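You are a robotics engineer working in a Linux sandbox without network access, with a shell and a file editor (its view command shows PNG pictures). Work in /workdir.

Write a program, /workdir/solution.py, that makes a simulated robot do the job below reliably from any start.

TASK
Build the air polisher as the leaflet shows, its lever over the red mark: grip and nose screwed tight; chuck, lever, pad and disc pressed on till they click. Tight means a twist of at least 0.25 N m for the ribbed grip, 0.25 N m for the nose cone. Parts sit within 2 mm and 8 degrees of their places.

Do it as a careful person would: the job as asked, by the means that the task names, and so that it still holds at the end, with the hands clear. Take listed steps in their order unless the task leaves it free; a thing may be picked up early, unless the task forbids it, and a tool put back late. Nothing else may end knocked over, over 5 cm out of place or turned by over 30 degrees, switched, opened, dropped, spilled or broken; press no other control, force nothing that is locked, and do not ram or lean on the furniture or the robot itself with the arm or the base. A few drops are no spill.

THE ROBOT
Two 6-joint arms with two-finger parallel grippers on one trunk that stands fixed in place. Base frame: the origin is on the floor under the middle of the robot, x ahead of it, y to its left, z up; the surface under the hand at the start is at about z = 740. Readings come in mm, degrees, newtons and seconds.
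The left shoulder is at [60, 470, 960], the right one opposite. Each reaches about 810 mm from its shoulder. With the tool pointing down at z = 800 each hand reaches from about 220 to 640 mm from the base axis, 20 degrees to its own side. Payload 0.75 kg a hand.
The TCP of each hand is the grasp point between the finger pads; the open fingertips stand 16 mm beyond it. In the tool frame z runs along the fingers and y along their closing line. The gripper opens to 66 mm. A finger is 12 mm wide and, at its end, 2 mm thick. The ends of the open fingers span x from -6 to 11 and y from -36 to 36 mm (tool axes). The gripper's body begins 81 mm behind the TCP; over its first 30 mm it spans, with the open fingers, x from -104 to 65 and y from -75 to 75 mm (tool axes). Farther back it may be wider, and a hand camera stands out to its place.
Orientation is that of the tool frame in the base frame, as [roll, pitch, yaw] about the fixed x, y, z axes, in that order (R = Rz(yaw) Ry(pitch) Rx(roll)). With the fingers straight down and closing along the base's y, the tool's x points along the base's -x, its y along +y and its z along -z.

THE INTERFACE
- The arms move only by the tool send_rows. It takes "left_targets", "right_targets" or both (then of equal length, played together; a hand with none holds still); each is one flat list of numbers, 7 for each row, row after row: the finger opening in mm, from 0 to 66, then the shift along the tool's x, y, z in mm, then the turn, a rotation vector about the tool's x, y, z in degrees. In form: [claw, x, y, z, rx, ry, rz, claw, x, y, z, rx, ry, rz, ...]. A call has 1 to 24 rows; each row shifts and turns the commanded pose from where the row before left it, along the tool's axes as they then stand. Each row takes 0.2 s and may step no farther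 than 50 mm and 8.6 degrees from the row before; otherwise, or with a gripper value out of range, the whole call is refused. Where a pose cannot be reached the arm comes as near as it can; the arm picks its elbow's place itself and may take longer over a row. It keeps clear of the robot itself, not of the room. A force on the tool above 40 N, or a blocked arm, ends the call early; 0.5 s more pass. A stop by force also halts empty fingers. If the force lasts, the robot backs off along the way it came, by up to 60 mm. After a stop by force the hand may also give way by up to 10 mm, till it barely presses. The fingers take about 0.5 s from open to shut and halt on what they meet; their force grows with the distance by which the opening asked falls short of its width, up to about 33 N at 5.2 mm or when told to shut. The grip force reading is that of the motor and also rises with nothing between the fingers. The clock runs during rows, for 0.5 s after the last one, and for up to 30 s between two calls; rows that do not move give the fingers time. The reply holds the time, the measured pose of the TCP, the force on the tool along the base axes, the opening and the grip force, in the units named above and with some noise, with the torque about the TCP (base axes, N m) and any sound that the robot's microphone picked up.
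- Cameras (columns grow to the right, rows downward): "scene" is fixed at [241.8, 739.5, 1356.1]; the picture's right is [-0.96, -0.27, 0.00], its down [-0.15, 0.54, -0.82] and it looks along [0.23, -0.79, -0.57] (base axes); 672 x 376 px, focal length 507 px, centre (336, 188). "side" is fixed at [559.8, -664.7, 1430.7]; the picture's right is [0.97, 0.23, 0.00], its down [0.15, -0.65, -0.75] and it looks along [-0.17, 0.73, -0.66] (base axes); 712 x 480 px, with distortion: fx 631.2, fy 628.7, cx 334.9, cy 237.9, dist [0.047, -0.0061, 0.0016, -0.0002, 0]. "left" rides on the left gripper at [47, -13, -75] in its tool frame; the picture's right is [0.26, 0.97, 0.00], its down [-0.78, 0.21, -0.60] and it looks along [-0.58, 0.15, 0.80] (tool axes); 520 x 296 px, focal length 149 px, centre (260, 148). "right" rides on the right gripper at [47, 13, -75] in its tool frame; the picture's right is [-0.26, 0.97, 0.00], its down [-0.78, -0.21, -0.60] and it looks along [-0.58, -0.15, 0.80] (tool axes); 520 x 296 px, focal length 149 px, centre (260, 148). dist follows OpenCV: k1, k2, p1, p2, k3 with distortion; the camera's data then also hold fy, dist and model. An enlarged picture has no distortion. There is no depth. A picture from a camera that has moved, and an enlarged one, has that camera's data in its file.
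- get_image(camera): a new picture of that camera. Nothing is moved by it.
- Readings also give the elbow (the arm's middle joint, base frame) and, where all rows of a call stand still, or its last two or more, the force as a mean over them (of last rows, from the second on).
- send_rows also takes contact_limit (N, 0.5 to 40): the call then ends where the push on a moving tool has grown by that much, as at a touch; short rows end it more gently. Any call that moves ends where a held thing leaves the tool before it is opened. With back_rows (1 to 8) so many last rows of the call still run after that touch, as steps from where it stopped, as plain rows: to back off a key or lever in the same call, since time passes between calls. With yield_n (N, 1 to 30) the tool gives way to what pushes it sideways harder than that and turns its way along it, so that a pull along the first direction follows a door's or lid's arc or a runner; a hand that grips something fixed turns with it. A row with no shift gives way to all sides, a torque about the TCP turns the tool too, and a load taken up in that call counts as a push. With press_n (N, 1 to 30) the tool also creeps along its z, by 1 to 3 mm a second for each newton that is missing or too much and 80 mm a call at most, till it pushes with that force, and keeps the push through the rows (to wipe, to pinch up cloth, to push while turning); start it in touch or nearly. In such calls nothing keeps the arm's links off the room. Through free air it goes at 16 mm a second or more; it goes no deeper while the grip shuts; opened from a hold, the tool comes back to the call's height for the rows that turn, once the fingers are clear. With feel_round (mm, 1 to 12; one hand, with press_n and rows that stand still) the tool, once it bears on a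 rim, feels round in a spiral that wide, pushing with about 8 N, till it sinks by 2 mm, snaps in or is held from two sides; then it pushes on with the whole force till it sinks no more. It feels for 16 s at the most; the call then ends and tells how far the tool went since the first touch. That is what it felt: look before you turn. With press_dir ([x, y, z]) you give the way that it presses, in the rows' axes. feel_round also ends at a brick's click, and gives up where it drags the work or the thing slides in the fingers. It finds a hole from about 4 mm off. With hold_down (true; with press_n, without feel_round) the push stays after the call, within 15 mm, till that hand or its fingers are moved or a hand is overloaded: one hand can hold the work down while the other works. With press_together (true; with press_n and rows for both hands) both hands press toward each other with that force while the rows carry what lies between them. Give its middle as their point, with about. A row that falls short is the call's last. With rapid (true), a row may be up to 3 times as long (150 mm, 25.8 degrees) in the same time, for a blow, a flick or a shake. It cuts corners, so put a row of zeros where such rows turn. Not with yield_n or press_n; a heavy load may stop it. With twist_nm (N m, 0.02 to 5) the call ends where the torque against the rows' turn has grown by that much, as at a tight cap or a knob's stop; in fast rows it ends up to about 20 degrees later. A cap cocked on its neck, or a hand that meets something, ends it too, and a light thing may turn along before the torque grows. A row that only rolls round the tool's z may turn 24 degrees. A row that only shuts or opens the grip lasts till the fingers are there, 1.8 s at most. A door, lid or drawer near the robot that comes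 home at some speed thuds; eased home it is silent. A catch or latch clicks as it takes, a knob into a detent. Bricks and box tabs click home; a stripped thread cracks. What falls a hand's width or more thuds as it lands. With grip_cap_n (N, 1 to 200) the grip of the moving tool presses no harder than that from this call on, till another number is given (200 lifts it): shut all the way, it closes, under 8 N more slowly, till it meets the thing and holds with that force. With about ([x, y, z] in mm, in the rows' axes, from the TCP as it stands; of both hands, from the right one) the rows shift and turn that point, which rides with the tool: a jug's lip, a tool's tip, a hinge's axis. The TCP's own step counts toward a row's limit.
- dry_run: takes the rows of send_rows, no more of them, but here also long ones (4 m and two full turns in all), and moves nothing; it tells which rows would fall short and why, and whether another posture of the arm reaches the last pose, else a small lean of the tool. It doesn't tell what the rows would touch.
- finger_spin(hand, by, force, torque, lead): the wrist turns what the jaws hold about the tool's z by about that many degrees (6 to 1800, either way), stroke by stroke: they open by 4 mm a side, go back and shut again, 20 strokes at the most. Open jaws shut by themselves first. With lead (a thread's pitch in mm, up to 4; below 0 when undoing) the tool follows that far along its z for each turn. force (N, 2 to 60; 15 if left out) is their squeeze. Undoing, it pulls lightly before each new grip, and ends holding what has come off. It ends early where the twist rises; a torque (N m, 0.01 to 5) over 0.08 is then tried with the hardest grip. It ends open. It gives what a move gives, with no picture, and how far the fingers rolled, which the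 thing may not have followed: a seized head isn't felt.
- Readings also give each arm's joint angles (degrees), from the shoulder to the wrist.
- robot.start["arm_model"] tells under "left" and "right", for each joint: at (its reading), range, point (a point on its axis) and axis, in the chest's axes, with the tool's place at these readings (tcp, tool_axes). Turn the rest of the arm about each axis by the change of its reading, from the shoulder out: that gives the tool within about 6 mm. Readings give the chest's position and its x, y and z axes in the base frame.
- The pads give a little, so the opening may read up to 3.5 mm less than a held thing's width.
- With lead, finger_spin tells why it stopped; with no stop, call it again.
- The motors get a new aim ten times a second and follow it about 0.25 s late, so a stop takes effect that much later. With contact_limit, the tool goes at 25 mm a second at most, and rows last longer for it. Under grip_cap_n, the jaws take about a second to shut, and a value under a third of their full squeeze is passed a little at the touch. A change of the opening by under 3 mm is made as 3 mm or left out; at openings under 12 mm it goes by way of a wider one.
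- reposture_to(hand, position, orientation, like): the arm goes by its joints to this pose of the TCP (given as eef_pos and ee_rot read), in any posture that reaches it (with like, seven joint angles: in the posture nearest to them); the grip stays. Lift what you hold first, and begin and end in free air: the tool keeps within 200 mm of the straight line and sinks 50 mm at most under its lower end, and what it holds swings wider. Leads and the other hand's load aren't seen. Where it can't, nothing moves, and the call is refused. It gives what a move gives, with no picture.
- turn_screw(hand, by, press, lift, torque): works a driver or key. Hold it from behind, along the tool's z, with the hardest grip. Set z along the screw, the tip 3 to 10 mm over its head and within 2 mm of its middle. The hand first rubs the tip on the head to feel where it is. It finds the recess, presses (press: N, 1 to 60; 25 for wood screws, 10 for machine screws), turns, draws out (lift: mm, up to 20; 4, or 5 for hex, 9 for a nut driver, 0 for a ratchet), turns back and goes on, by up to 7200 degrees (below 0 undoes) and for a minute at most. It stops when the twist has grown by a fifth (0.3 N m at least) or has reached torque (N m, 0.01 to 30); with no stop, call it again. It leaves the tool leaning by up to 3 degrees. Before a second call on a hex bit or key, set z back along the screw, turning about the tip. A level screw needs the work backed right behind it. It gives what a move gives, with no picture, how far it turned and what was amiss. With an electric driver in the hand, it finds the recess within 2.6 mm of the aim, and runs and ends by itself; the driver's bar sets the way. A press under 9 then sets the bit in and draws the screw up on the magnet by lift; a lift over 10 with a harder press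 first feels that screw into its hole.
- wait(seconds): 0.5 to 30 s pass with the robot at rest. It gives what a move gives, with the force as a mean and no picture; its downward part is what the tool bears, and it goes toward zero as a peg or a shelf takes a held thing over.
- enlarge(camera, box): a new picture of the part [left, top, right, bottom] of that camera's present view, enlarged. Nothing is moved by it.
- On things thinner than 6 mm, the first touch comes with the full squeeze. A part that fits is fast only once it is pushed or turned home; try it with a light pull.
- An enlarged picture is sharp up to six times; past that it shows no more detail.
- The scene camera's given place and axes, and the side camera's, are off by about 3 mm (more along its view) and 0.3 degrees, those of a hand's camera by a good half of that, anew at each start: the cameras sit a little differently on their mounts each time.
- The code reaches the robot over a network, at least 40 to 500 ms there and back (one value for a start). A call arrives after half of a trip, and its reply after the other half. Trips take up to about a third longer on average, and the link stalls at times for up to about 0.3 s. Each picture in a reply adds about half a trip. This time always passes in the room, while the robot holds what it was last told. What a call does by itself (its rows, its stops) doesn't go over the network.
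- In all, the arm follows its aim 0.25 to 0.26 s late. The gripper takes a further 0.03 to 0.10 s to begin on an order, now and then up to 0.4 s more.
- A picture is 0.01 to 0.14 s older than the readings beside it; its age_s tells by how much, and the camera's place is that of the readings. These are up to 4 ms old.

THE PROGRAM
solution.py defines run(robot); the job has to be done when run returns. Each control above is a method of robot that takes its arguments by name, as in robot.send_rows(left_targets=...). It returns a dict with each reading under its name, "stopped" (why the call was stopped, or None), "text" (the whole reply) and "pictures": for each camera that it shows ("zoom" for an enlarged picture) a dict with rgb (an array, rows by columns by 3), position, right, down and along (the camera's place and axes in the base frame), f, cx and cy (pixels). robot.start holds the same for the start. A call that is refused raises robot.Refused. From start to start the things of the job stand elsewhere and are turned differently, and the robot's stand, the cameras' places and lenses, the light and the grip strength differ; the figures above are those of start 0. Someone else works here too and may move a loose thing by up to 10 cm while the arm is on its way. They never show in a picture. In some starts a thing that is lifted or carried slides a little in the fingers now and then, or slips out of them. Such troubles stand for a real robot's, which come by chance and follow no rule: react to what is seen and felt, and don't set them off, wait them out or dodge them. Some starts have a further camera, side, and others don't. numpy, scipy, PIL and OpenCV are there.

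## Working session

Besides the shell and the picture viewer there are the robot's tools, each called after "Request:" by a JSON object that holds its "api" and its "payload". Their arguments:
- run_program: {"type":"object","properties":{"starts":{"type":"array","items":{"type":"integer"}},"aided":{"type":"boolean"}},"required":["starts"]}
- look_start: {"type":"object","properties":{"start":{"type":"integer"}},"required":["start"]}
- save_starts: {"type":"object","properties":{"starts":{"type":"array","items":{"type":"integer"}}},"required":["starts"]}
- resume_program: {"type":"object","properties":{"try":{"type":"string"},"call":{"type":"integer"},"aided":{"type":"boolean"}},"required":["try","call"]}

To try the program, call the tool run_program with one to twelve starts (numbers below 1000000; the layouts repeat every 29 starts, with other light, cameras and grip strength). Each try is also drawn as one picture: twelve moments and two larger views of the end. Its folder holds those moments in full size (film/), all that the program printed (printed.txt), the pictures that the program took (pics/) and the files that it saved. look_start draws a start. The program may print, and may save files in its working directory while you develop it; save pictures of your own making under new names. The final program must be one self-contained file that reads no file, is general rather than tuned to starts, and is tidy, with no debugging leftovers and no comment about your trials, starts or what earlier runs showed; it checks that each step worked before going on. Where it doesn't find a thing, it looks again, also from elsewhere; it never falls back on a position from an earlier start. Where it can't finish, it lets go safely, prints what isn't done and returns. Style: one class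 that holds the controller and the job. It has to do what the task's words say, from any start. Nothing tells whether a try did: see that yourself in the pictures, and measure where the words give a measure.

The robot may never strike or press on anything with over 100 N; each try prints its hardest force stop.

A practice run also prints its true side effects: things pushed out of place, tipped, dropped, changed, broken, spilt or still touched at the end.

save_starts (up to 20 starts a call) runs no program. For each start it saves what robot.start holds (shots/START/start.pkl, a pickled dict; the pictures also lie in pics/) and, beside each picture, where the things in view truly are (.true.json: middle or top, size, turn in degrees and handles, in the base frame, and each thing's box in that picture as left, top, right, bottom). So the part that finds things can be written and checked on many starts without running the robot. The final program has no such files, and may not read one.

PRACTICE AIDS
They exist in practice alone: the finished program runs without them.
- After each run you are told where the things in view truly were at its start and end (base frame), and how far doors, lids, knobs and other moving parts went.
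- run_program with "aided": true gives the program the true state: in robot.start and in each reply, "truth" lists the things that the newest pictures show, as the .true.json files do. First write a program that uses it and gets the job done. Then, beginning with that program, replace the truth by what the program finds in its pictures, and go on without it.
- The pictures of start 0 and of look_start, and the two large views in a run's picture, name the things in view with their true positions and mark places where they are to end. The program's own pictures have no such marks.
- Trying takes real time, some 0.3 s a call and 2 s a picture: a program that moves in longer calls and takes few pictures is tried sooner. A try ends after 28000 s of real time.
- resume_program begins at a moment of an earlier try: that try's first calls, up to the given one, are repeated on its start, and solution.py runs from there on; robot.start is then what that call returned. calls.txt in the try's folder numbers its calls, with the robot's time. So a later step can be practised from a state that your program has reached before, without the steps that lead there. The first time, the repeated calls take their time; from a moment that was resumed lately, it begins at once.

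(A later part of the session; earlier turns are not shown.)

```bash
cd /workdir; sed -n 1,420p src/g_robot.py
```

```text
# ---------------------------------------------------------------- controller and job

OPEN = 66.0
START_LAG = False
SIDES = {"left": 1, "right": -1}
PLAY = spread(0.5, 0.25)
BAND_TOP = np.array([0.13, 0.5, 0.5, 0.15, -0.15, 0.1]) * DEG
HALF_BAND = np.array([0.13, 0.83, 0.33, 0.12, 0.12, 0.15]) * DEG
LOAD_SHARE = np.array([0, 0.0125, 0, 0, 0, 0])
JITTER = np.array([0.04, 0.07, 0.08, 0.09, 0.1, 0.09]) * DEG
DRAG_DRIFT = np.array([0.01, 0.15, 0.08, 0.05, 0.05, 0.02, 0.01, 0.08, 0.03, 0.01, 0.01, 0.01, 0, 0, 0]) * DEG


class Trouble(Exception):
    """A step did not work."""


class Polisher:
    """Keeps track of arms and parts, steers the arms, and builds the polisher."""

    def __init__(self, robot):
        self.robot, self.reply, self.chance = robot, robot.start, np.random.default_rng(0)
        self.cov, self.tracked, self.things, self.built = np.zeros((0, 0)), [], {}, []
        self.arms = {hand: self.make_arm(hand) for hand in SIDES}

    # ------------------------------------------------------------ what is known, and how well

    def make_arm(self, hand):
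        start = self.robot.start
        chain, read = chain_of(start, hand), read_pose(start, hand)
        mount = inverse(read) @ picture_pose(start["pictures"][hand])
        base = frame("base", np.eye(4))
        tool = frame("tool", read, base)
        arm = SimpleNamespace(
            hand=hand, side=SIDES[hand], chain=chain, base=base, tool=tool, camera=frame("camera", mount, tool), mount=mount,
            lens={key: start["pictures"][hand][key] for key in ("f", "cx", "cy")}, size=start["pictures"][hand]["rgb"].shape[1::-1],
            fingers=[frame("finger", np.eye(4), tool, finger_body(side)) for side in (-1, 1)],
            palm=frame("palm", np.eye(4), tool, SHAPES["palm"]), shoulder=chain.points[1],
            angles=chain.angles, offsets=np.zeros(6), play=np.eye(4), slot=None, width=OPEN, claw=OPEN, aim=read, held=None,
            drag=np.zeros(15), drag_cov=np.diag((3 * DRAG_DRIFT) ** 2))
        self.doubt(arm, np.eye(6) * (2 * DEG) ** 2)
        self.doubt(base, spread(2.0, 0.1, pose(arm.shoulder)))
        self.doubt(tool, PLAY)
        self.doubt(arm.camera, spread(1.8, 0.2))
        self.tracked += [base, arm.camera]
        self.note(arm, read, start[hand + "_grip_width"])
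        arm.aim = self.aim_at(arm, arm.angles, 0) if START_LAG else read
        return arm

    def doubt(self, thing, cov):
        """Replaces what is known about how far a thing may be off."""
        if thing.slot is None:
            thing.slot = slice(len(self.cov), len(self.cov) + 6)
            self.cov = np.pad(self.cov, (0, 6))
        self.cov[thing.slot] = self.cov[:, thing.slot] = 0
        self.cov[thing.slot, thing.slot] = cov

    def loosen(self, thing, cov):
        self.cov[thing.slot, thing.slot] += cov

    def add(self, name, kind, local, parent, cov):
        thing = self.things[name] = frame(name, local, parent, SHAPES[kind])
        thing.kind = kind
        self.tracked.append(thing)
        self.doubt(thing, cov)
        return thing

    def hand_over(self, thing, parent, cov, place=None):
        """Makes a thing part of another from now on."""
        place = world(thing) if place is None else place
        thing.parent, thing.local = parent, place if parent is None else inverse(world(parent)) @ place
        self.doubt(thing, cov)

    def note(self, arm, read, width=None):
        """Takes in a reading. The play between reading and truth is forgotten as the joints move."""
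        angles = backward(arm.chain, read, arm.angles)[0]
        keep, slot = np.exp(-np.abs(angles - arm.angles).sum() / (40 * DEG)), arm.tool.slot
        self.cov[slot] *= keep
        self.cov[:, slot] *= keep
        self.cov[slot, slot] += (1 - keep ** 2) * PLAY
        arm.angles, arm.play = angles, step_of(keep * twist_between(np.eye(4), arm.play))
        arm.tool.local = forward(arm.chain, angles + arm.offsets)[0] @ arm.play
        if width is not None:
            arm.width = width
            for finger, side in zip(arm.fingers, (-1, 1)):
                finger.local = pose((0, side * width / 2, 0))

    def linkage(self, free):
        """How the free frames' twists follow from all unknowns."""
        link = np.zeros((len(free), 6, len(self.cov)))
        for rows, thing in zip(link, free):
            rows[:, thing.slot] = np.eye(6)
            for arm in self.arms.values():
                if thing is arm.tool:
                    rows[:, arm.slot] = forward(arm.chain, arm.angles + arm.offsets)[1]
        return link.reshape(-1, len(self.cov))

    def absorb(self, free, priors, link, posterior):
        """Passes the outcome of a fit on to all unknowns."""
        prior = link @ self.cov @ link.T
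        gain = np.linalg.solve(prior, link @ self.cov).T
        change = gain @ np.concatenate([twist_between(first, thing.local) for first, thing in zip(priors, free)])
        self.cov -= gain @ (prior - posterior) @ gain.T
        self.cov = (self.cov + self.cov.T) / 2
        for thing in self.tracked:
            if not among(thing, free):
                nudge([thing], change[thing.slot])
        for arm in self.arms.values():
            arm.offsets = arm.offsets + change[arm.slot]
            rigid = forward(arm.chain, arm.angles + arm.offsets)[0]
            if not among(arm.tool, free):
                arm.tool.local = rigid @ arm.play @ step_of(change[arm.tool.slot])
            arm.play = inverse(rigid) @ arm.tool.local

    # ------------------------------------------------------------ looking

    def look(self, arm, point, span):
        """A view from a hand's camera, enlarged till it is about span mm high around a point."""
        local = carry(inverse(world(arm.camera)), point)
        depth, size = max(local[2], 20), np.array(arm.size, float)
        half = size / 2 / np.clip(size[1] * depth ** 2 / (arm.lens["f"] * span * np.hypot(depth, local[1])), 1.05, 6)
        middle = np.clip(local[:2] / depth * arm.lens["f"] + (arm.lens["cx"], arm.lens["cy"]), half, size - half)
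        box = np.clip(np.concatenate([middle - half, middle + half]), 0, np.tile(size, 2))
        picture = self.robot.enlarge(camera=arm.hand, box=box.round(2).tolist())["pictures"]["zoom"]
        self.note(arm, picture_pose(picture) @ inverse(arm.mount))
        return view_of(picture, arm.camera)

    def covers(self, view):
        hands = [each for arm in self.arms.values() for each in arm.fingers + [arm.palm] * (view.camera is not arm.camera)]
        return hands + list(self.things.values())

    def fit(self, view, things, need=0.25, covers=None, seek=True):
        """Fits things to a view. Gives how well they agree with it; under need nothing is changed."""
        covers = self.covers(view) if covers is None else covers
        samples = visible_edges(view, things, covers)
        if count_of(samples) < 12:
            return 0.0
        free = []
        for each in lineage(view.camera) + [each for sample in samples for each in lineage(sample.thing)]:
            if each.slot is not None and not among(each, free):
                free.append(each)
        link, priors = self.linkage(free), [thing.local for thing in free]
        prior = link @ self.cov @ link.T
        if seek:
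            search(samples, free, prior)
        else:
            refine(samples, free, priors, prior, (4, 3, 2, 1.5))
        samples = visible_edges(view, [sample.thing for sample in samples], covers)
        posterior = refine(samples, free, priors, prior, (1.5, 1, 1))
        score = agreement(samples).mean() if count_of(samples) >= 12 else 0.0
        self.fitted(view, samples, score, need)
        if score >= need:
            self.absorb(free, priors, link, posterior)
        else:
            for thing, first in zip(free, priors):
                thing.local = first
        return score

    def fitted(self, view, samples, score, need):
        pass

    def standing_on(self, base):
        return [thing for thing in self.things.values() if among(base, lineage(thing))]

    def locate(self, view, root, centre, radius, yaws, cov, need=0.25):
        """Looks for a thing, with all that stands on it, anywhere within a radius."""
        things, kept, scores = self.standing_on(root), root.local, []
        guesses = scan(view, root, things, np.array(centre, float), radius, yaws)
        for guess in guesses:
            self.hand_over(root, root.parent, cov, guess)
            scores.append(self.fit(view, things, need=2, seek=False))
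        self.hand_over(root, root.parent, cov, guesses[np.argmax(scores)])
        if self.fit(view, things, need, seek=False) >= need:
            return True
        root.local = kept
        return False

    def calibrate(self, arm):
        """Finds how the camera sits on its mount, from the fingers in its picture."""
        edges = [frame("finger", np.eye(4), finger, finger_edges(side)) for finger, side in zip(arm.fingers, (-1, 1))]
        self.fit(self.look(arm, carry(world(arm.tool), (-12, 0, -5)), 90), edges, covers=[])

    def survey(self):
        """Finds the two boards and the fixture between them."""
        level, around = spread((40, 40, 0.3), (0.03, 0.03, 20)), np.arange(0, 360, 5) * DEG
        for arm in self.arms.values():
            self.glide(arm, pose((300, arm.side * 210, 980), leaning(-arm.side * 10 * DEG, 25 * DEG)))
            self.calibrate(arm)
            centre = np.array([450, arm.side * 190, TABLE + BOARD_TOP])
            board = self.add(arm.hand + " board", "board", pose(centre), None, level)
            for name, (kind, x, y, z, yaw) in BOARDS[arm.hand].items():
                self.add(name, kind, pose((x, y, z), yaw=yaw * DEG), board, spread((0.6, 0.6, 0.15), (0.2, 0.2, 1)))
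            if not self.locate(self.look(arm, centre - (30, 0, 0), 400), board, centre, 150, around, level):
                raise Trouble(f"the {board.name} is not to be seen")
        centre = np.mean([self.things[hand + " board"].local[:3, 3] for hand in SIDES], axis=0) + (30, 0, -BOARD_TOP)
        fixture = self.add("fixture", "fixture", pose(centre), None, level)
        for arm in self.arms.values():
            self.watch(arm, centre + UP * 90, 150)
        for arm in self.arms.values():
            view = self.look(arm, centre, 260)
            if self.locate(view, fixture, centre, 120, around, level):
                break
        else:
            raise Trouble("the fixture is not to be seen")
        ends = [colour_at(view, carry(world(fixture), (x, 0, 8))) @ (1, -1, 0) for x in (-37, 37)]
        if ends[1] > ends[0]:
            self.hand_over(fixture, None, level, world(fixture) @ pose(yaw=np.pi))
            self.fit(view, [fixture], seek=False)
        for arm in self.arms.values():
            self.fit(self.look(arm, fixture.local[:3, 3], 200), [*self.things.values()])

    # ------------------------------------------------------------ moving

    def take_reply(self, reply):
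        self.reply = reply
        for arm in self.arms.values():
            self.note(arm, read_pose(reply, arm.hand), reply[arm.hand + "_grip_width"])
        return reply

    def send(self, arm, aims, **options):
        """Plays commanded poses, one a row; the rows are rounded as the robot rounds them."""
        rows = []
        for aim in aims:
            twist = twist_between(arm.aim, aim)
            pieces = int(max(np.linalg.norm(twist[:3]) / 48, np.linalg.norm(twist[3:]) / (8.4 * DEG))) + 1
            for left in range(pieces, 0, -1):
                twist = twist_between(arm.aim, between(arm.aim, aim, 1 / left))
                shift, angle = twist[:3].round(1), (twist[3:] / DEG).round(2)
                arm.aim = arm.aim @ pose(shift, turn(angle * DEG))
                rows.append([float(arm.claw), *shift.tolist(), *angle.tolist()])
        for first in range(0, len(rows), 24):
            self.take_reply(self.robot.send_rows(**{arm.hand + "_targets": sum(rows[first:first + 24], [])}, **options))
            if self.reply["stopped"]:
                arm.aim = read_pose(self.reply, arm.hand)
                self.forget_turn(arm)
                break
        return self.reply

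    def angles_for(self, arm, target, near=None):
        """The joint readings at which the tool truly has a pose."""
        near = arm.angles if near is None else near
        angles, miss = backward(arm.chain, inverse(arm.base.local) @ target @ inverse(arm.play), near + arm.offsets)
        return angles - arm.offsets, miss

    def lag_model(self, arm, angles, ways):
        """By how much each joint trails its command, as a usual value and as rows that weigh arm.drag.

        Friction holds a joint within a band; one that moves is at the band's edge (way 1 or -1).
        arm.drag holds how middle and half width of the bands differ from the usual, and the small
        turn by which the motors' aim falls short of the command.
        """
        half = HALF_BAND + LOAD_SHARE * angles
        short = np.linalg.inv(forward(arm.chain, angles)[1])[:, 3:]
        return BAND_TOP + (ways - 1) * half, np.hstack([np.eye(6), np.eye(6) * ways, short])

    def lags(self, arm, angles, ways):
        usual, rows = self.lag_model(arm, angles, ways)
        return usual + rows @ arm.drag

    def aim_at(self, arm, angles, ways):
        return forward(arm.chain, angles + self.lags(arm, angles, ways))[0]

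    def forget_turn(self, arm):
        arm.drag[12:] = arm.drag_cov[12:] = arm.drag_cov[:, 12:] = 0
        arm.drag_cov[12:, 12:] = np.eye(3) * (0.22 * DEG) ** 2

    def learn_lags(self, arm, before, ways):
        """Kalman update of the friction bands after a move through free air."""
        lag, moved = backward(arm.chain, arm.aim, arm.angles)[0] - arm.angles, arm.angles - before
        low, high = self.lags(arm, arm.angles, -1), self.lags(arm, arm.angles, 1)
        ways = np.where(lag > high, 1, np.where(lag < low, -1, np.where(moved * ways > 1.5 * JITTER, ways, 0)))
        usual, rows = self.lag_model(arm, arm.angles, ways)
        noise = np.diag((JITTER + (ways == 0) * HALF_BAND * (3, 10, 3, 0.6, 0.6, 0.6)) ** 2)
        arm.drag_cov += np.diag(DRAG_DRIFT ** 2) * (0.02 + min(1, np.abs(moved).max()))
        gain = arm.drag_cov @ rows.T @ np.linalg.inv(rows @ arm.drag_cov @ rows.T + noise)
        arm.drag += gain @ (lag - usual - rows @ arm.drag)
        arm.drag_cov -= gain @ rows @ arm.drag_cov
        arm.drag[6:12] = np.maximum(arm.drag[6:12], -0.7 * HALF_BAND)

    def follow(self, arm, path, slack=12.0, free=True, **options):
        """Moves through joint angles, one set a row; each command leads by its joint's friction, built up by slack mm a row."""
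        before, ways, aims = arm.angles, np.zeros(6), []
        self.forget_turn(arm)
        for angles, ahead in zip([before, *path], path):
            ways = np.where(np.abs(ahead - angles) * len(path) > 0.05 * DEG, np.sign(ahead - angles), ways)
            aims = aims or ramp(arm.aim, self.aim_at(arm, before, ways), slack)
            aims.append(self.aim_at(arm, ahead, ways))
        self.send(arm, aims, **options)
        if free and not self.reply["stopped"]:
            self.learn_lags(arm, before, ways)

    def trace(self, arm, poses, **options):
        path = [arm.angles]
        for place in poses:
            angles, miss = self.angles_for(arm, place, path[-1])
            if miss > 3:
                raise Trouble(f"a place is out of the {arm.hand} arm's reach")
            path.append(angles)
        self.follow(arm, path[1:], **options)

    def glide(self, arm, target, pace=25.0, **options):
        """Moves the tool straight to a true pose, easing in and out; pace is in mm a row."""
        start = world(arm.tool)
        twist = twist_between(start, target)
        count = int(1.5 * max(np.linalg.norm(twist[:3]) / pace, np.linalg.norm(twist[3:]) / (6 * DEG))) + 2
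        shares = np.arange(1, count + 1) / count
        self.trace(arm, [between(start, target, share * share * (3 - 2 * share)) for share in shares], **options)

    def steer(self, arm, point, goal, pace=2.0, free=True, **options):
        """Takes a point of the tool a short way to a goal by shifts alone, since every turn shakes the wrist.

        Each row is the shift that does best on a sample of the friction bands that are thought possible.
        """
        place, before = world(arm.tool), arm.angles
        jacobian = forward(arm.chain, before + arm.offsets)[1]
        slope = place[:3, :3] @ (jacobian[:3] + np.cross(jacobian[3:].T, point).T)
        lead = np.linalg.inv(forward(arm.chain, before)[1])[:, :3] @ arm.aim[:3, :3].T
        lag = backward(arm.chain, arm.aim, before)[0] - before
        drags = self.chance.multivariate_normal(arm.drag, arm.drag_cov, 32, check_valid="ignore")
        low, high = (usual + drags @ rows.T for usual, rows in (self.lag_model(arm, before, way) for way in (-1, 1)))
        low, high = np.minimum(low, lag), np.maximum(high, lag)
        gap, moved, shift, aims = goal - carry(place, point), np.zeros((32, 6)), np.zeros(3), []
        count = int(np.linalg.norm(gap) / pace) + 1
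        for row in range(count):
            last, rough = shift, self.chance.normal(0, 0.25, (32, 3)) @ lead.T
            for width in (2 + pace, 1.5, 0.5, 0.2):
                shifts = shift + self.chance.normal(0, width, (200, 3)) * (np.arange(200) > 0)[:, None]
                commands = (lag + shifts @ lead.T)[:, None] + rough
                outcomes = np.clip(moved, commands - high, commands - low)
                misses = (outcomes @ slope.T - gap * (row + 1) / count) * (1, 1, 0.35)
                best = np.argmin((misses ** 2).sum(axis=2).mean(axis=1) + 0.002 * ((shifts - last) ** 2).sum(axis=1))
                shift = shifts[best]
            moved = outcomes[best]
            aims.append(shifted(arm.aim, shift))
        self.send(arm, aims, **options)
        if free and not self.reply["stopped"]:
            self.learn_lags(arm, before, np.sign(arm.angles - before))

    def settle(self, arm, point, goal, tolerance, depth=1.0, tries=8):
        """Steers till a point of the tool is near its goal, sideways and in depth."""
        for attempt in range(tries + 1):
            gap = goal - carry(world(arm.tool), point)
            good = np.hypot(*gap[:2]) < tolerance * (1 + attempt / 10) and abs(gap[2]) < depth
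            if good or attempt == tries:
                return good
            self.steer(arm, point, goal)

    def grip(self, arm, claw, **options):
        arm.claw = claw
        self.send(arm, [arm.aim], **options)

    def rest(self, arm):
        """Sets the command so that no joint pushes or creeps."""
        self.forget_turn(arm)
        self.send(arm, ramp(arm.aim, self.aim_at(arm, arm.angles, 0), 5.0))

    def travel(self, arm, target):
        """Moves to a pose over everything that stands on the table."""
        start = world(arm.tool)
        below = 25.0 if arm.held is None else max(25.0, start[2, 3] - carry(world(arm.held), arm.held.form.points)[:, 2].min())
        height = TABLE + 40
        for thing in self.things.values():
            place = world(thing)
            if thing is not arm.held and distance_to(place[:2, 3], start[:2, 3], target[:2, 3]) < 130:
                height = max(height, carry(place, thing.form.points)[:, 2].max())
        height += below + 12
        if start[2, 3] < height - 3:
            self.glide(arm, shifted(start, UP * (height - start[2, 3])))
        self.glide(arm, shifted(target, UP * max(0, height - target[2, 3])), pace=30)
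        if target[2, 3] < height:
            self.glide(arm, target)

    # ------------------------------------------------------------ taking a part

    def other(self, arm):
        return self.arms["left" if arm.hand == "right" else "right"]

    def bearing(self, arm, point):
        return np.arctan2(*(point - arm.shoulder)[1::-1])

    def strain(self, arm, place):
        """How awkward a pose is for an arm; infinite where it is out of reach."""
        wrist = carry(place, (0, 0, -200)) - arm.shoulder
        if np.linalg.norm(wrist) > 598:
            return np.inf
        guess = np.array([-np.arctan2(wrist[1], wrist[0]), 25 * DEG, 95 * DEG, 0, 40 * DEG, 0])
        angles, miss = self.angles_for(arm, place, guess)
        if miss > 0.5 or (np.abs(angles - arm.chain.limits.T) < 4 * DEG).any() or angles[4] < 8 * DEG:
            return np.inf
        return (np.exp((np.linalg.norm(wrist) - 585) / 10) + (0.25 / np.sin(angles[4])) ** 2
                + (angles[3] / (60 * DEG)) ** 2 + (angles[5] / (90 * DEG)) ** 2)

    def seat_of(self, plan):
        return world(self.things[plan.base]) @ plan.seat

    def choose_grasp(self, plan):
        """The arm, the tool's pose in the part's frame, and the part's yaw at its seat, that suit both ends best."""
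        place, seat, choices = world(self.things[plan.name]), self.seat_of(plan), []
        arm = self.arms["left" if place[1, 3] > seat[1, 3] else "right"]
        for lean in np.array([25, 30, 35, 40]) * DEG:
            for azimuth in self.bearing(arm, place[:3, 3]) + np.arange(-60, 61, 10) * DEG:
                axes = place[:3, :3].T @ leaning(azimuth, lean)
                grasp = pose(plan.held_at - axes @ plan.spot, axes)
                yaw = self.bearing(arm, seat[:3, 3]) - azimuth + yaw_of(place) if plan.free_yaw else yaw_of(seat)
                cost = self.strain(arm, place @ grasp) + 2 * self.strain(arm, pose(seat[:3, 3], yaw=yaw) @ grasp)
                choices.append((cost + ((lean - 30 * DEG) / (15 * DEG)) ** 2, len(choices), grasp, yaw))
        cost, _, grasp, yaw = min(choices)
        if cost == np.inf:
            raise Trouble(f"the {plan.name} is out of reach")
        return arm, grasp, yaw

    def see_part(self, arm, part, span):
        """Looks at a part that stands on a board, with what is around it."""
        view = self.look(arm, carry(world(part), part.form.points.mean(axis=0)), span)
        if part.parent is not None:
            self.fit(view, [thing for thing in self.standing_on(part.parent) if thing is not part])
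        return self.fit(view, [part])

    def fetch(self, plan):
        part = self.things[plan.name]
```

```bash
cd /workdir; sed -n 421,900p src/g_robot.py; cat dev/harness.py
```

```text
        arm, grasp, yaw = self.choose_grasp(plan)
        top = part.form.points[:, 2].max() - plan.held_at[2]
        arm.claw = OPEN
        self.travel(arm, shifted(world(part) @ grasp, UP * (top + 40)))
        self.loosen(part.parent, spread((1, 1, 0), (0, 0, 0.5)))
        self.see_part(arm, part, 150)
        arm.claw = min(OPEN, plan.width + 22)
        self.glide(arm, shifted(world(part) @ grasp, UP * 10))
        self.see_part(arm, part, 40 + np.ptp(part.form.points, axis=0).max() * 0.8)
        self.settle(arm, shifted(world(part) @ grasp, UP * 4), plan.spot, 1.0)
        self.settle(arm, world(part) @ grasp, plan.spot, 0.5)
        self.grip(arm, 0.0)
        if not plan.width - 5 < arm.width < plan.width + 2:
            raise Trouble(f"the {plan.name} is not in the jaws")
        local = inverse(world(arm.tool)) @ world(part)
        local[1, 3] -= carry(local, plan.held_at)[1]
        part.parent, part.local, arm.held = arm.tool, local, part
        self.doubt(part, spread((1, 0.3, 1), (1, 2.5, 1), inverse(local) @ pose(plan.spot)))
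        self.glide(arm, shifted(world(arm.tool), UP * 25), pace=5, free=False)
        return arm, yaw

    # ------------------------------------------------------------ putting a part in

    def watch(self, arm, point, back=135):
        """Sets a free hand where its camera sees a point of the assembly from the side."""
        azimuth = self.bearing(arm, point)
        arm.claw = OPEN
        target = pose(point - back * heading(azimuth) + UP * 75, leaning(azimuth, 28 * DEG))
        target[2, 3] = max(target[2, 3], TABLE + 135)
        if np.linalg.norm(twist_between(world(arm.tool), target)[:3]) > 12:
            self.travel(arm, target)

    def observe(self, arm, point, span=60):
        """Looks with both hands at the assembly and at the part that one of them holds."""
        stack, scores = self.standing_on(self.things["fixture"]), []
        for eye in (self.other(arm), arm):
            view = self.look(eye, point, span)
            self.fit(view, stack)
            if arm.held is not None:
                scores.append(self.fit(view, [arm.held]))
        return scores

    def over(self, arm, mate, yaw, height):
        """The tool's pose at which the held part stands upright, its mating point a height over the other's."""
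        own, name, point = mate
        upright = pose(yaw=yaw)
        place = shifted(upright, carry(world(self.things[name]), point) + UP * height - carry(upright, own))
        return place @ inverse(arm.held.local)

    def height_over(self, arm, mate):
        own, name, point = mate
        return carry(world(arm.held), own) - carry(world(self.things[name]), point)

    def insert(self, arm, plan, yaw):
        part = arm.held
        for index, mate in enumerate(plan.mates):
            target = lambda height: self.over(arm, mate, yaw if plan.free_yaw else yaw_of(self.seat_of(plan)), height)
            point = lambda: carry(world(self.things[mate[1]]), mate[2])
            if index == 0:
                self.watch(self.other(arm), point())
                self.travel(arm, target(25))
                self.observe(arm, point() + UP * 12, 130)
            self.glide(arm, target(7), pace=6, free=index == 0)
            self.observe(arm, point() + UP * 5, 70)
            self.settle(arm, target(2.5), carry(part.local, mate[0]), 0.4)
            self.observe(arm, point() + UP * 3, 55)
            self.settle(arm, target(1.5), carry(part.local, mate[0]), 0.3)
            print("  aligned", self.height_over(arm, mate))
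            self.glide(arm, target(-5), pace=1.5, free=False)
            print("  entered", self.height_over(arm, mate), self.reply[arm.hand + "_wrist_force"])
            self.observe(arm, point(), 55)
            print("  seen", self.height_over(arm, mate))
        seat = self.seat_of(plan)
        self.glide(arm, pose(seat[:3, 3] + UP * (plan.let_go - 2), yaw=yaw if plan.free_yaw else yaw_of(seat)) @ inverse(part.local), pace=3, free=False)
        print("  down", (inverse(seat) @ world(part))[:3, 3], self.reply[arm.hand + "_wrist_force"])
        self.rest(arm)
        self.grip(arm, min(OPEN, plan.width + 14))
        arm.held = None
        self.hand_over(part, self.things[plan.base], spread((0.5, 0.5, 1.5), (0.7, 0.7, 1.5)), pose(seat[:3, 3], yaw=yaw_of(world(part))))
        self.glide(arm, shifted(world(arm.tool), UP * 30 - 20 * heading(self.bearing(arm, seat[:3, 3]))), pace=8)
        self.grip(arm, OPEN)
        self.observe(arm, carry(world(part), part.form.points.mean(axis=0)), 80)
        print("  placed", (inverse(self.seat_of(plan)) @ world(part))[:3, 3], turn_of(part.local) / DEG)

    def mount(self, name):
        plan = STEPS[name]
        arm, yaw = self.fetch(plan)
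        self.insert(arm, plan, yaw)
        self.built.append(name)

    def stages(self):
        return [("survey", self.survey)] + [(name, lambda name=name: self.mount(name)) for name in STEPS]


# ---- development harness
import pickle, os, time, traceback, sys
np.set_printoptions(precision=2, suppress=True, linewidth=400)
class Counted:
    def __init__(s, robot, n): s.r, s.n, s.start, s.Refused = robot, n, robot.start, robot.Refused
    def __getattr__(s, k):
        f = getattr(s.r, k)
        def call(**a):
            r = f(**a); s.n += 1
            if 'pictures' in r and 'zoom' in r['pictures']: s.pic = r['pictures']['zoom']
            extra = [l for l in r['text'].split('\n') if not l.startswith(('time', 'left_', 'right_', 'chest', 'truth', 'left joints', 'right joints'))]
            if k not in ('enlarge', 'get_image') and extra: say('   #%d' % s.n, ' | '.join(extra)[:300])
            return r
        return call
LOG = open('log.txt', 'w')
_print = print
def say(*a):
    _print(*a, file=LOG, flush=True)
def print(*a):
    say(*a)
    if not str(a[0]).startswith(' '): _print(*a)
class Dev(Polisher):
    def fitted(self, view, samples, score, need):
        if need > 1: return
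        n = self.robot.n
        names = [s.thing.name for s in samples]
        say('      fit #%d %s %s n=%d %.2f%s' % (n, [a.hand for a in self.arms.values() if a.camera is view.camera], ','.join(names) if len(names) < 4 else names[0] + '+%d' % (len(names) - 1), count_of(samples), score, '' if score >= need else ' REJECTED'))
        if not hasattr(view, 'dev'):
            view.dev = cv2.resize(np.ascontiguousarray(view.rgb[..., ::-1]), None, fx=2, fy=2, interpolation=cv2.INTER_CUBIC); view.n = n
        for s in samples:
            for p, g in zip(linearise(s, [])[0], agreement([s])):
                cv2.circle(view.dev, tuple(int(x) for x in np.rint(p * 2 + .5)), 1, ((0, 255, 0) if g > .3 else (255, 0, 255)) if score >= need else (0, 0, 255), -1)
        os.makedirs('ov', exist_ok=True); cv2.imwrite('ov/%04d.jpg' % view.n, view.dev, [1, 88])
        pickle.dump(dict(rgb=view.rgb, f=view.f, centre=view.centre, camera=world(view.camera), things={k: (t.kind, world(t)) for k, t in self.things.items()},
                         fingers=[world(f) for a in self.arms.values() for f in a.fingers]), open('ov/%04d.pkl' % view.n, 'wb'))
    def settle(self, arm, point, goal, *a, **k):
        n = self.robot.n; r = super().settle(arm, point, goal, *a, **k)
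        say('    settle', r, self.robot.n - n, 'calls', carry(world(arm.tool), point) - goal); return r
    def learn_lags(self, arm, before, ways):
        super().learn_lags(arm, before, ways)
        if LAGS: say('        #%d' % self.robot.n, arm.hand[0], 'want q', arm.angles / DEG, 'moved', (arm.angles - before) / DEG, 'lag', (backward(arm.chain, arm.aim, arm.angles)[0] - arm.angles) / DEG, 'drag', arm.drag / DEG)
    def grip(self, arm, claw, **k):
        r = super().grip(arm, claw, **k); say('    grip #%d' % self.robot.n, claw, arm.width, self.reply[arm.hand + '_gripper_force']); return r
def run(robot):
    t0 = time.time()
    if RESUME:
        n, state = pickle.load(open(RESUME, 'rb')); job = Dev.__new__(Dev); job.__dict__.update(state); job.robot = Counted(robot, n)
        for t in job.things.values(): t.form = SHAPES[t.kind]
    else:
        job = Dev(Counted(robot, 0)); job.done = []
    try:
        for name, stage in job.stages():
            if UNTIL in job.done: break
            if name in job.done: continue
            say('== %s at call %d, time %.0f, real %.0f' % (name, job.robot.n, job.reply['time'], time.time() - t0))
            stage(); job.done.append(name)
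            pickle.dump((job.robot.n, {k: v for k, v in job.__dict__.items() if k != 'robot'}), open('snap_%s.pkl' % name.replace(' ', '_'), 'wb'))
            say('   offsets', *[a.offsets / DEG for a in job.arms.values()], 'base', *[twist_between(np.eye(4), a.base.local)[:3] for a in job.arms.values()])
            if name == 'survey':
                for k in ('left board', 'right board', 'fixture', 'tail', 'rotor'): say('  ', k, world(job.things[k])[:3, 3], round(yaw_of(world(job.things[k])) / DEG, 1))
        if AFTER: AFTER(job)
    except Exception:
        print('FAILED in', name, traceback.format_exc()[-600:])
    print('done', job.done[-1:], 'calls', job.robot.n, 'real', round(time.time() - t0))
AFTER = None; LAGS = True
```

View /workdir/dev/leaf.png

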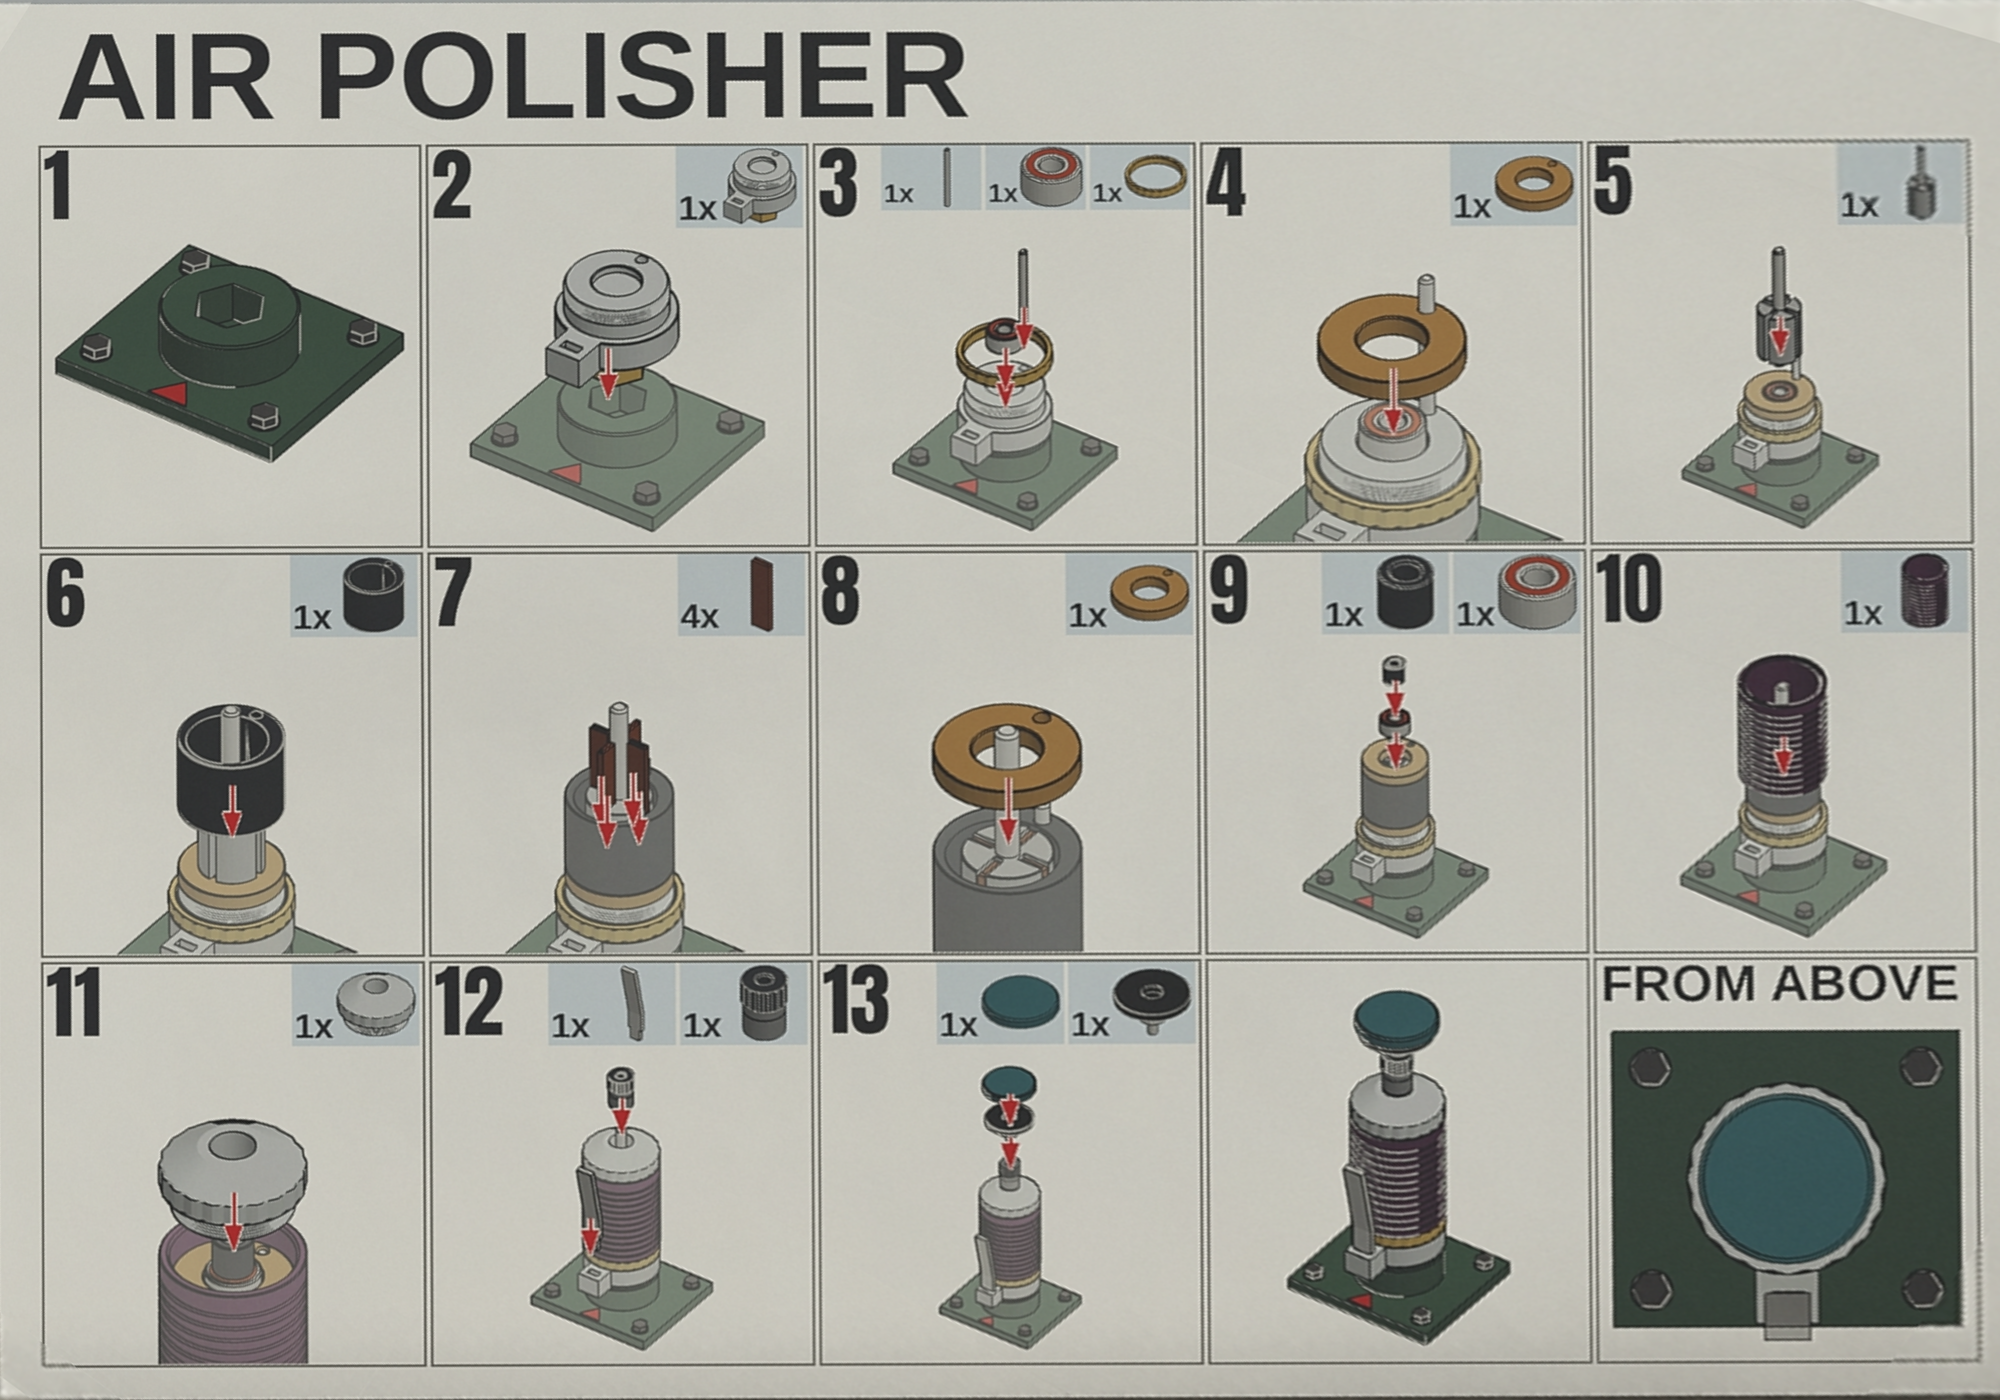

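View /workdir/start0/pics/000_side.png

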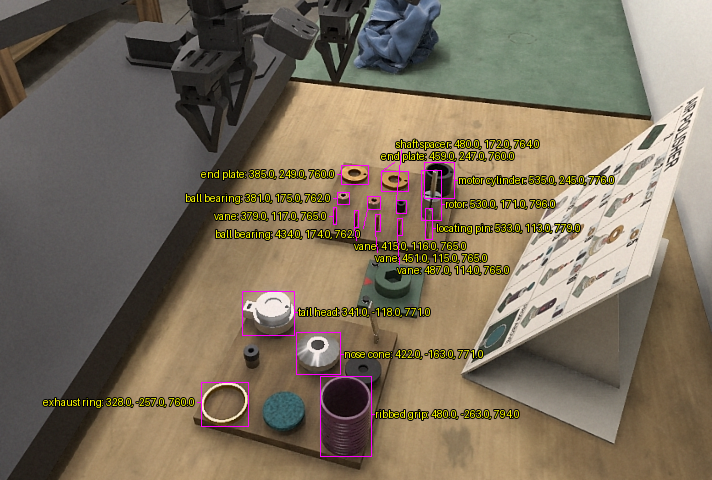

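```bash
cd /workdir; ls runs; ls runs/015_start0; cat runs/015_start0/log.txt | grep -v want | cut -c1-200 | head -150; cat shots/0/pics/*side.true.json | head -c 5000
```

```text
001_start0
003_start0
004_start0
005_start0
006_start0
007_start0
007_start1
008_start0
008_start1
009_start0
010_start0
011_start0
012_start0
013_start0
014_start0
015_start0
016_start0
017_start0
018_start0
019_start0
calls.txt
film
film.png
log.pkl
log.txt
ov
pics
printed.txt
snap_cylinder.pkl
snap_lower_bearing.pkl
snap_lower_plate.pkl
snap_pin.pkl
snap_ring.pkl
snap_rotor.pkl
snap_tail.pkl
solution.py
== tail at call 11, time 19, real 0
      fit #14 ['right'] right board+6 n=460 0.38
      fit #14 ['right'] tail n=273 0.46
      fit #16 ['right'] right board+4 n=288 0.38
      fit #16 ['right'] tail n=442 0.47
    settle True 1 calls [ 0.35 -0.67 -1.24] [-0.15 -0.7   0.19]
    settle False 5 calls [ 0.7  -0.29  0.47] [-0.15 -0.57 -0.44]
    grip #23 0.0 47.1 32.5
      fit #29 ['left'] fixture n=386 0.47
      fit #29 ['left'] tail n=247 0.38
      fit #30 ['right'] fixture n=232 0.30
      fit #30 ['right'] tail n=373 0.35
      fit #32 ['left'] fixture n=404 0.42
      fit #32 ['left'] tail n=343 0.43
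      fit #33 ['right'] fixture n=266 0.23 REJECTED
      fit #33 ['right'] tail n=504 0.33
    settle True 4 calls [-0.01 -0.2  -0.21] [-0.1  -0.25  0.14]
      fit #38 ['left'] fixture n=403 0.42
      fit #38 ['left'] tail n=346 0.43
      fit #39 ['right'] fixture n=169 0.18 REJECTED
      fit #39 ['right'] tail n=493 0.40
    settle False 5 calls [-0.33 -0.93 -2.44] [ 0.06 -0.38  0.28]
  aligned [-0.33 -0.93 -0.94]
  entered [-0.51 -0.43 -4.51] [-4.2, -4.5, -4.4]
      fit #46 ['left'] fixture n=385 0.38
      fit #46 ['left'] tail n=310 0.45
      fit #47 ['right'] fixture n=204 0.24 REJECTED
      fit #47 ['right'] tail n=510 0.42
  seen [ 1.05  0.8  -4.57]
  down [0.02 0.49 0.73] [-2.8, -2.6, -0.9]
    grip #50 61.8 62.1 0.1
    grip #52 66.0 66.0 0.0
      fit #53 ['left'] tail,fixture n=755 0.43
      fit #54 ['right'] tail,fixture n=780 0.38
  placed [-0.08  0.2   0.44] [-0.25 -0.17  0.13]
   offsets [ 0.57  0.56 -0.77  0.19 -0.96  2.56] [ 0.28  0.12 -0.07 -3.17  2.   -0.44] base [-0.24  0.13  0.03] [ 1.07 -0.7  -1.19]
== lower bearing at call 54, time 106, real 78
      fit #57 ['left'] left board+11 n=783 0.59
      fit #57 ['left'] lower bearing n=87 0.53
      fit #59 ['left'] left board+4 n=103 0.58
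      fit #59 ['left'] lower bearing n=227 0.63
    settle True 1 calls [0.67 0.47 0.19] [ 0.42 -0.17 -0.04]
    settle False 5 calls [-0.1  -0.56  0.38] [ 0.02 -0.49  0.15]
    grip #66 0.0 19.3 32.8
      fit #73 ['right'] tail,fixture n=421 0.40
      fit #73 ['right'] lower bearing n=36 0.39
      fit #74 ['left'] tail,fixture n=455 0.42
      fit #74 ['left'] lower bearing n=106 0.49
      fit #76 ['right'] tail,fixture n=409 0.36
      fit #76 ['right'] lower bearing n=58 0.34
      fit #77 ['left'] tail,fixture n=363 0.41
      fit #77 ['left'] lower bearing n=193 0.59
    settle False 5 calls [-0.18  1.35 -3.28] [-0.1  -0.04  0.16]
      fit #83 ['right'] tail,fixture n=393 0.38
      fit #83 ['right'] lower bearing n=37 0.36
      fit #84 ['left'] tail,fixture n=285 0.45
      fit #84 ['left'] lower bearing n=203 0.65
    settle False 5 calls [-0.53  0.18 -0.68] [-0.38 -0.07  0.24]
  aligned [-0.53  0.18  0.82]
  entered [ 0.19  0.46 -2.18] [-2.6, 3.1, -1.2]
      fit #91 ['right'] tail,fixture n=432 0.38
      fit #91 ['right'] lower bearing n=30 0.37
      fit #92 ['left'] tail,fixture n=342 0.43
      fit #92 ['left'] lower bearing n=206 0.67
  seen [ 0.72 -0.65 -1.77]
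  down [0.4  0.77 0.33] [-4.7, 4.2, 0.5]
    grip #95 36 36.3 0.1
    grip #97 66.0 66.0 0.1
      fit #98 ['right'] lower bearing,tail,fixture n=526 0.41
      fit #99 ['left'] lower bearing,tail,fixture n=615 0.50
  placed [ 0.05 -0.32  0.39] [  0.01   0.09 -26.87]
   offsets [ 0.46  0.06 -0.06  0.12 -1.2   2.61] [ 0.38  0.21 -0.27 -3.1   2.1  -0.52] base [-0.05 -0.73 -0.3 ] [ 1.1   0.29 -1.45]
== ring at call 99, time 199, real 150
      fit #102 ['right'] right board+4 n=421 0.37
      fit #102 ['right'] ring n=149 0.46
      fit #104 ['right'] right board+3 n=277 0.29
      fit #104 ['right'] ring n=263 0.30
    settle True 2 calls [ 0.3  -0.43  0.37] [-0.45 -0.4   0.02]
    settle True 1 calls [ 0.01  0.21 -0.27] [-0.25 -0.49  0.12]
    grip #108 0.0 55.7 32.8
      fit #114 ['left'] lower bearing,tail,fixture n=447 0.41
      fit #114 ['left'] ring n=120 0.50
      fit #115 ['right'] lower bearing,tail,fixture n=443 0.36
      fit #115 ['right'] ring n=253 0.37
      fit #117 ['left'] lower bearing,tail,fixture n=373 0.39
      fit #117 ['left'] ring n=178 0.49
      fit #118 ['right'] lower bearing,tail,fixture n=461 0.42
      fit #118 ['right'] ring n=458 0.37
    settle True 3 calls [ 0.13 -0.26 -0.5 ] [-0.24 -0.12 -0.02]
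      fit #122 ['left'] lower bearing,tail,fixture n=348 0.44
      fit #122 ['left'] ring n=176 0.50
      fit #123 ['right'] lower bearing,tail,fixture n=472 0.53
      fit #123 ['right'] ring n=567 0.40
    settle False 5 calls [-0.1  -0.84 -0.31] [-0.06 -0.29 -0.18]
  aligned [-0.1  -0.84  1.19]
  entered [-1.55 -0.39 -5.82] [-1.2, -0.3, -0.1]
      fit #130 ['left'] lower bearing,tail,fixture n=358 0.42
      fit #130 ['left'] ring n=157 0.48
      fit #131 ['right'] lower bearing,tail,fixture n=520 0.59
      fit #131 ['right'] ring n=445 0.39
  seen [-0.39 -0.3  -5.31]
  down [0.26 0.38 0.67] [-1.3, -1.4, 2.2]
    grip #134 66.0 65.5 0.0
    grip #136 66.0 65.5 0.0
      fit #137 ['left'] lower bearing+3 n=841 0.47
      fit #138 ['right'] lower bearing+3 n=907 0.41
  placed [ 0.52 -0.08  0.62] [-0.12  0.01 65.41]
   offsets [ 0.45  0.08 -0.14  0.13 -1.13  2.53] [ 0.3   0.26 -0.42 -3.13  2.27 -0.53] base [ 0.12 -1.05 -0.44] [ 0.69  0.37 -1.72]
== pin at call 138, time 269, real 209
      fit #141 ['left'] left board,rotor,cylinder n=277 0.50
      fit #141 ['left'] pin n=34 0.49
      fit #143 ['left'] pin n=81 0.71
    settle True 1 calls [-0.24  0.88 -0.5 ] [ 0.45 -0.35 -0.22]
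    settle True 1 calls [-0.05  0.05  0.32] [ 0.43 -0.16  0.14]
    grip #146 0.0 3.5 32.8
      fit #152 ['right'] lower bearing+3 n=479 0.42
      fit #152 ['right'] pin n=42 0.55
      fit #153 ['left'] lower bearing+3 n=356 0.52
      fit #153 ['left'] pin n=41 0.61
      fit #155 ['right'] lower bearing+3 n=464 0.47
      fit #155 ['right'] pin n=63 0.57
      fit #156 ['left'] lower bearing+3 n=551 0.52
      fit #156 ['left'] pin n=54 0.55
    settle True 2 calls [ 0.36 -0.05 -1.19] [0.32 0.1  0.07]
      fit #159 ['right'] lower bearing+3 n=486 0.47
      fit #159 ['right'] pin n=60 0.61
      fit #160 ['left'] lower bearing+3 n=562 0.56
      fit #160 ['left'] pin n=68 0.58
    settle False 5 calls [ 0.31 -1.49  1.56] [ 0.11  0.24 -0.38]
  aligned [ 0.31 -1.49  3.06]
  entered [ 0.33  0.1  -2.87] [-1.6, 2.2, 0.1]
      fit #167 ['right'] lower bearing+3 n=532 0.45
      fit #167 ['right'] pin n=58 0.65
      fit #168 ['left'] lower bearing+3 n=587 0.58
      fit #168 ['left'] pin n=64 0.59
  seen [ 0.24 -0.55 -2.96]
  down [ 0.84 -0.33 -0.1 ] [-4.1, 4.0, -0.3]
    grip #171 19 19.6 0.0
    grip #173 66.0 66.0 0.0
      fit #174 ['right'] pin n=75 0.50
      fit #175 ['left'] pin,tail,ring n=88 0.39
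  placed [-0.59 -0.06  0.33] [ -0.35  -2.87 -10.59]
   offsets [ 0.5   0.04 -0.1   0.03 -1.17  2.68] [ 0.32  0.25 -0.4  -3.12  2.25 -0.55] base [-0.1  -1.15 -0.41] [ 0.72  0.19 -1.72]
== lower plate at call 175, time 340, real 271
      fit #179 ['left'] left board+9 n=507 0.58
      fit #179 ['left'] lower plate n=107 0.61
      fit #181 ['left'] left board+4 n=294 0.59
      fit #181 ['left'] lower plate n=204 0.56
    settle True 1 calls [ 0.94 -0.04  1.11] [ 0.34 -0.15  0.17]
    settle True 3 calls [ 0.18 -0.24  0.94] [ 0.22 -0.27  0.07]
{"time_s": 0.0, "things": [{"name": "tail head", "centre": [341.0, -118.0, 771.0], "size": [56.0, 71.0, 53.0], "yaw": -94.0, "tilt": 0, "foot_top_z": [745.0, 798.0], "box": [242, 291, 294, 335]}, {"name": "exhaust ring", "centre": [328.0, -257.0, 760.0], "size": [57.0, 57.0, 8.0], "yaw": -94.0, "tilt": 0, "foot_top_z": [756.0, 764.0], "box": [201, 382, 248, 426]}, {"name": "locating pin", "centre": [533.0, 113.0, 779.0], "size": [5.0, 5.0, 70.0], "yaw": -92.0, "tilt": 0, "foot_top_z": [744.0, 814.0], "box": [425, 208, 432, 239]}, {"name": "ball bearing", "centre": [381.0, 175.0, 762.0], "size": [22.0, 22.0, 12.0], "yaw": -92.0, "tilt": 0, "foot_top_z": [756.0, 768.0], "box": [337, 192, 349, 204]}, {"name": "end plate", "centre": [385.0, 249.0, 760.0], "size": [48.0, 48.0, 8.0], "yaw": -92.0, "tilt": 0, "foot_top_z": [756.0, 764.0], "box": [341, 165, 368, 184]}, {"name": "ball bearing", "centre": [434.0, 174.0, 762.0], "size": [22.0, 22.0, 12.0], "yaw": -92.0, "tilt": 0, "foot_top_z": [756.0, 768.0], "box": [367, 196, 380, 209]}, {"name": "end plate", "centre": [459.0, 247.0, 760.0], "size": [48.0, 48.0, 8.0], "yaw": -92.0, "tilt": 0, "foot_top_z": [756.0, 764.0], "box": [381, 171, 408, 191]}, {"name": "motor cylinder", "centre": [535.0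, 245.0, 776.0], "size": [48.0, 48.0, 40.0], "yaw": -92.0, "tilt": 0, "foot_top_z": [756.0, 796.0], "box": [424, 162, 454, 198]}, {"name": "rotor", "centre": [530.0, 171.0, 796.0], "size": [30.0, 30.0, 102.0], "yaw": -92.0, "tilt": 0, "foot_top_z": [745.0, 847.0], "box": [421, 170, 441, 220]}, {"name": "vane", "centre": [379.0, 117.0, 765.0], "size": [9.0, 3.0, 39.0], "yaw": -92.0, "tilt": 0, "foot_top_z": [745.0, 784.0], "box": [333, 207, 336, 224]}, {"name": "vane", "centre": [415.0, 116.0, 765.0], "size": [9.0, 3.0, 39.0], "yaw": -92.0, "tilt": 0, "foot_top_z": [745.0, 784.0], "box": [354, 210, 358, 227]}, {"name": "vane", "centre": [451.0, 115.0, 765.0], "size": [9.0, 3.0, 39.0], "yaw": -92.0, "tilt": 0, "foot_top_z": [745.0, 784.0], "box": [375, 214, 380, 231]}, {"name": "vane", "centre": [487.0, 114.0, 765.0], "size": [9.0, 3.0, 39.0], "yaw": -92.0, "tilt": 0, "foot_top_z": [745.0, 784.0], "box": [397, 218, 402, 235]}, {"name": "shaft spacer", "centre": [480.0, 172.0, 764.0], "size": [16.0, 16.0, 16.0], "yaw": -92.0, "tilt": 0, "foot_top_z": [756.0, 772.0], "box": [396, 200, 406, 213]}, {"name": "ribbed grip", "centre": [480.0, -263.0, 794.0], "size": [57.0, 57.0, 76.0], "yaw": -94.0, "tilt": 0, "foot_top_z": [756.0, 832.0], "box": [320, 376, 371, 456]}, {"name": "nose cone", "centre": [422.0, -163.0, 771.0], "size": [57.0, 57.0, 30.0], "yaw": -94.0, "tilt": 0, "foot_top_z": [756.0, 786.0], "box": [296, 332, 340, 374]}]}
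```

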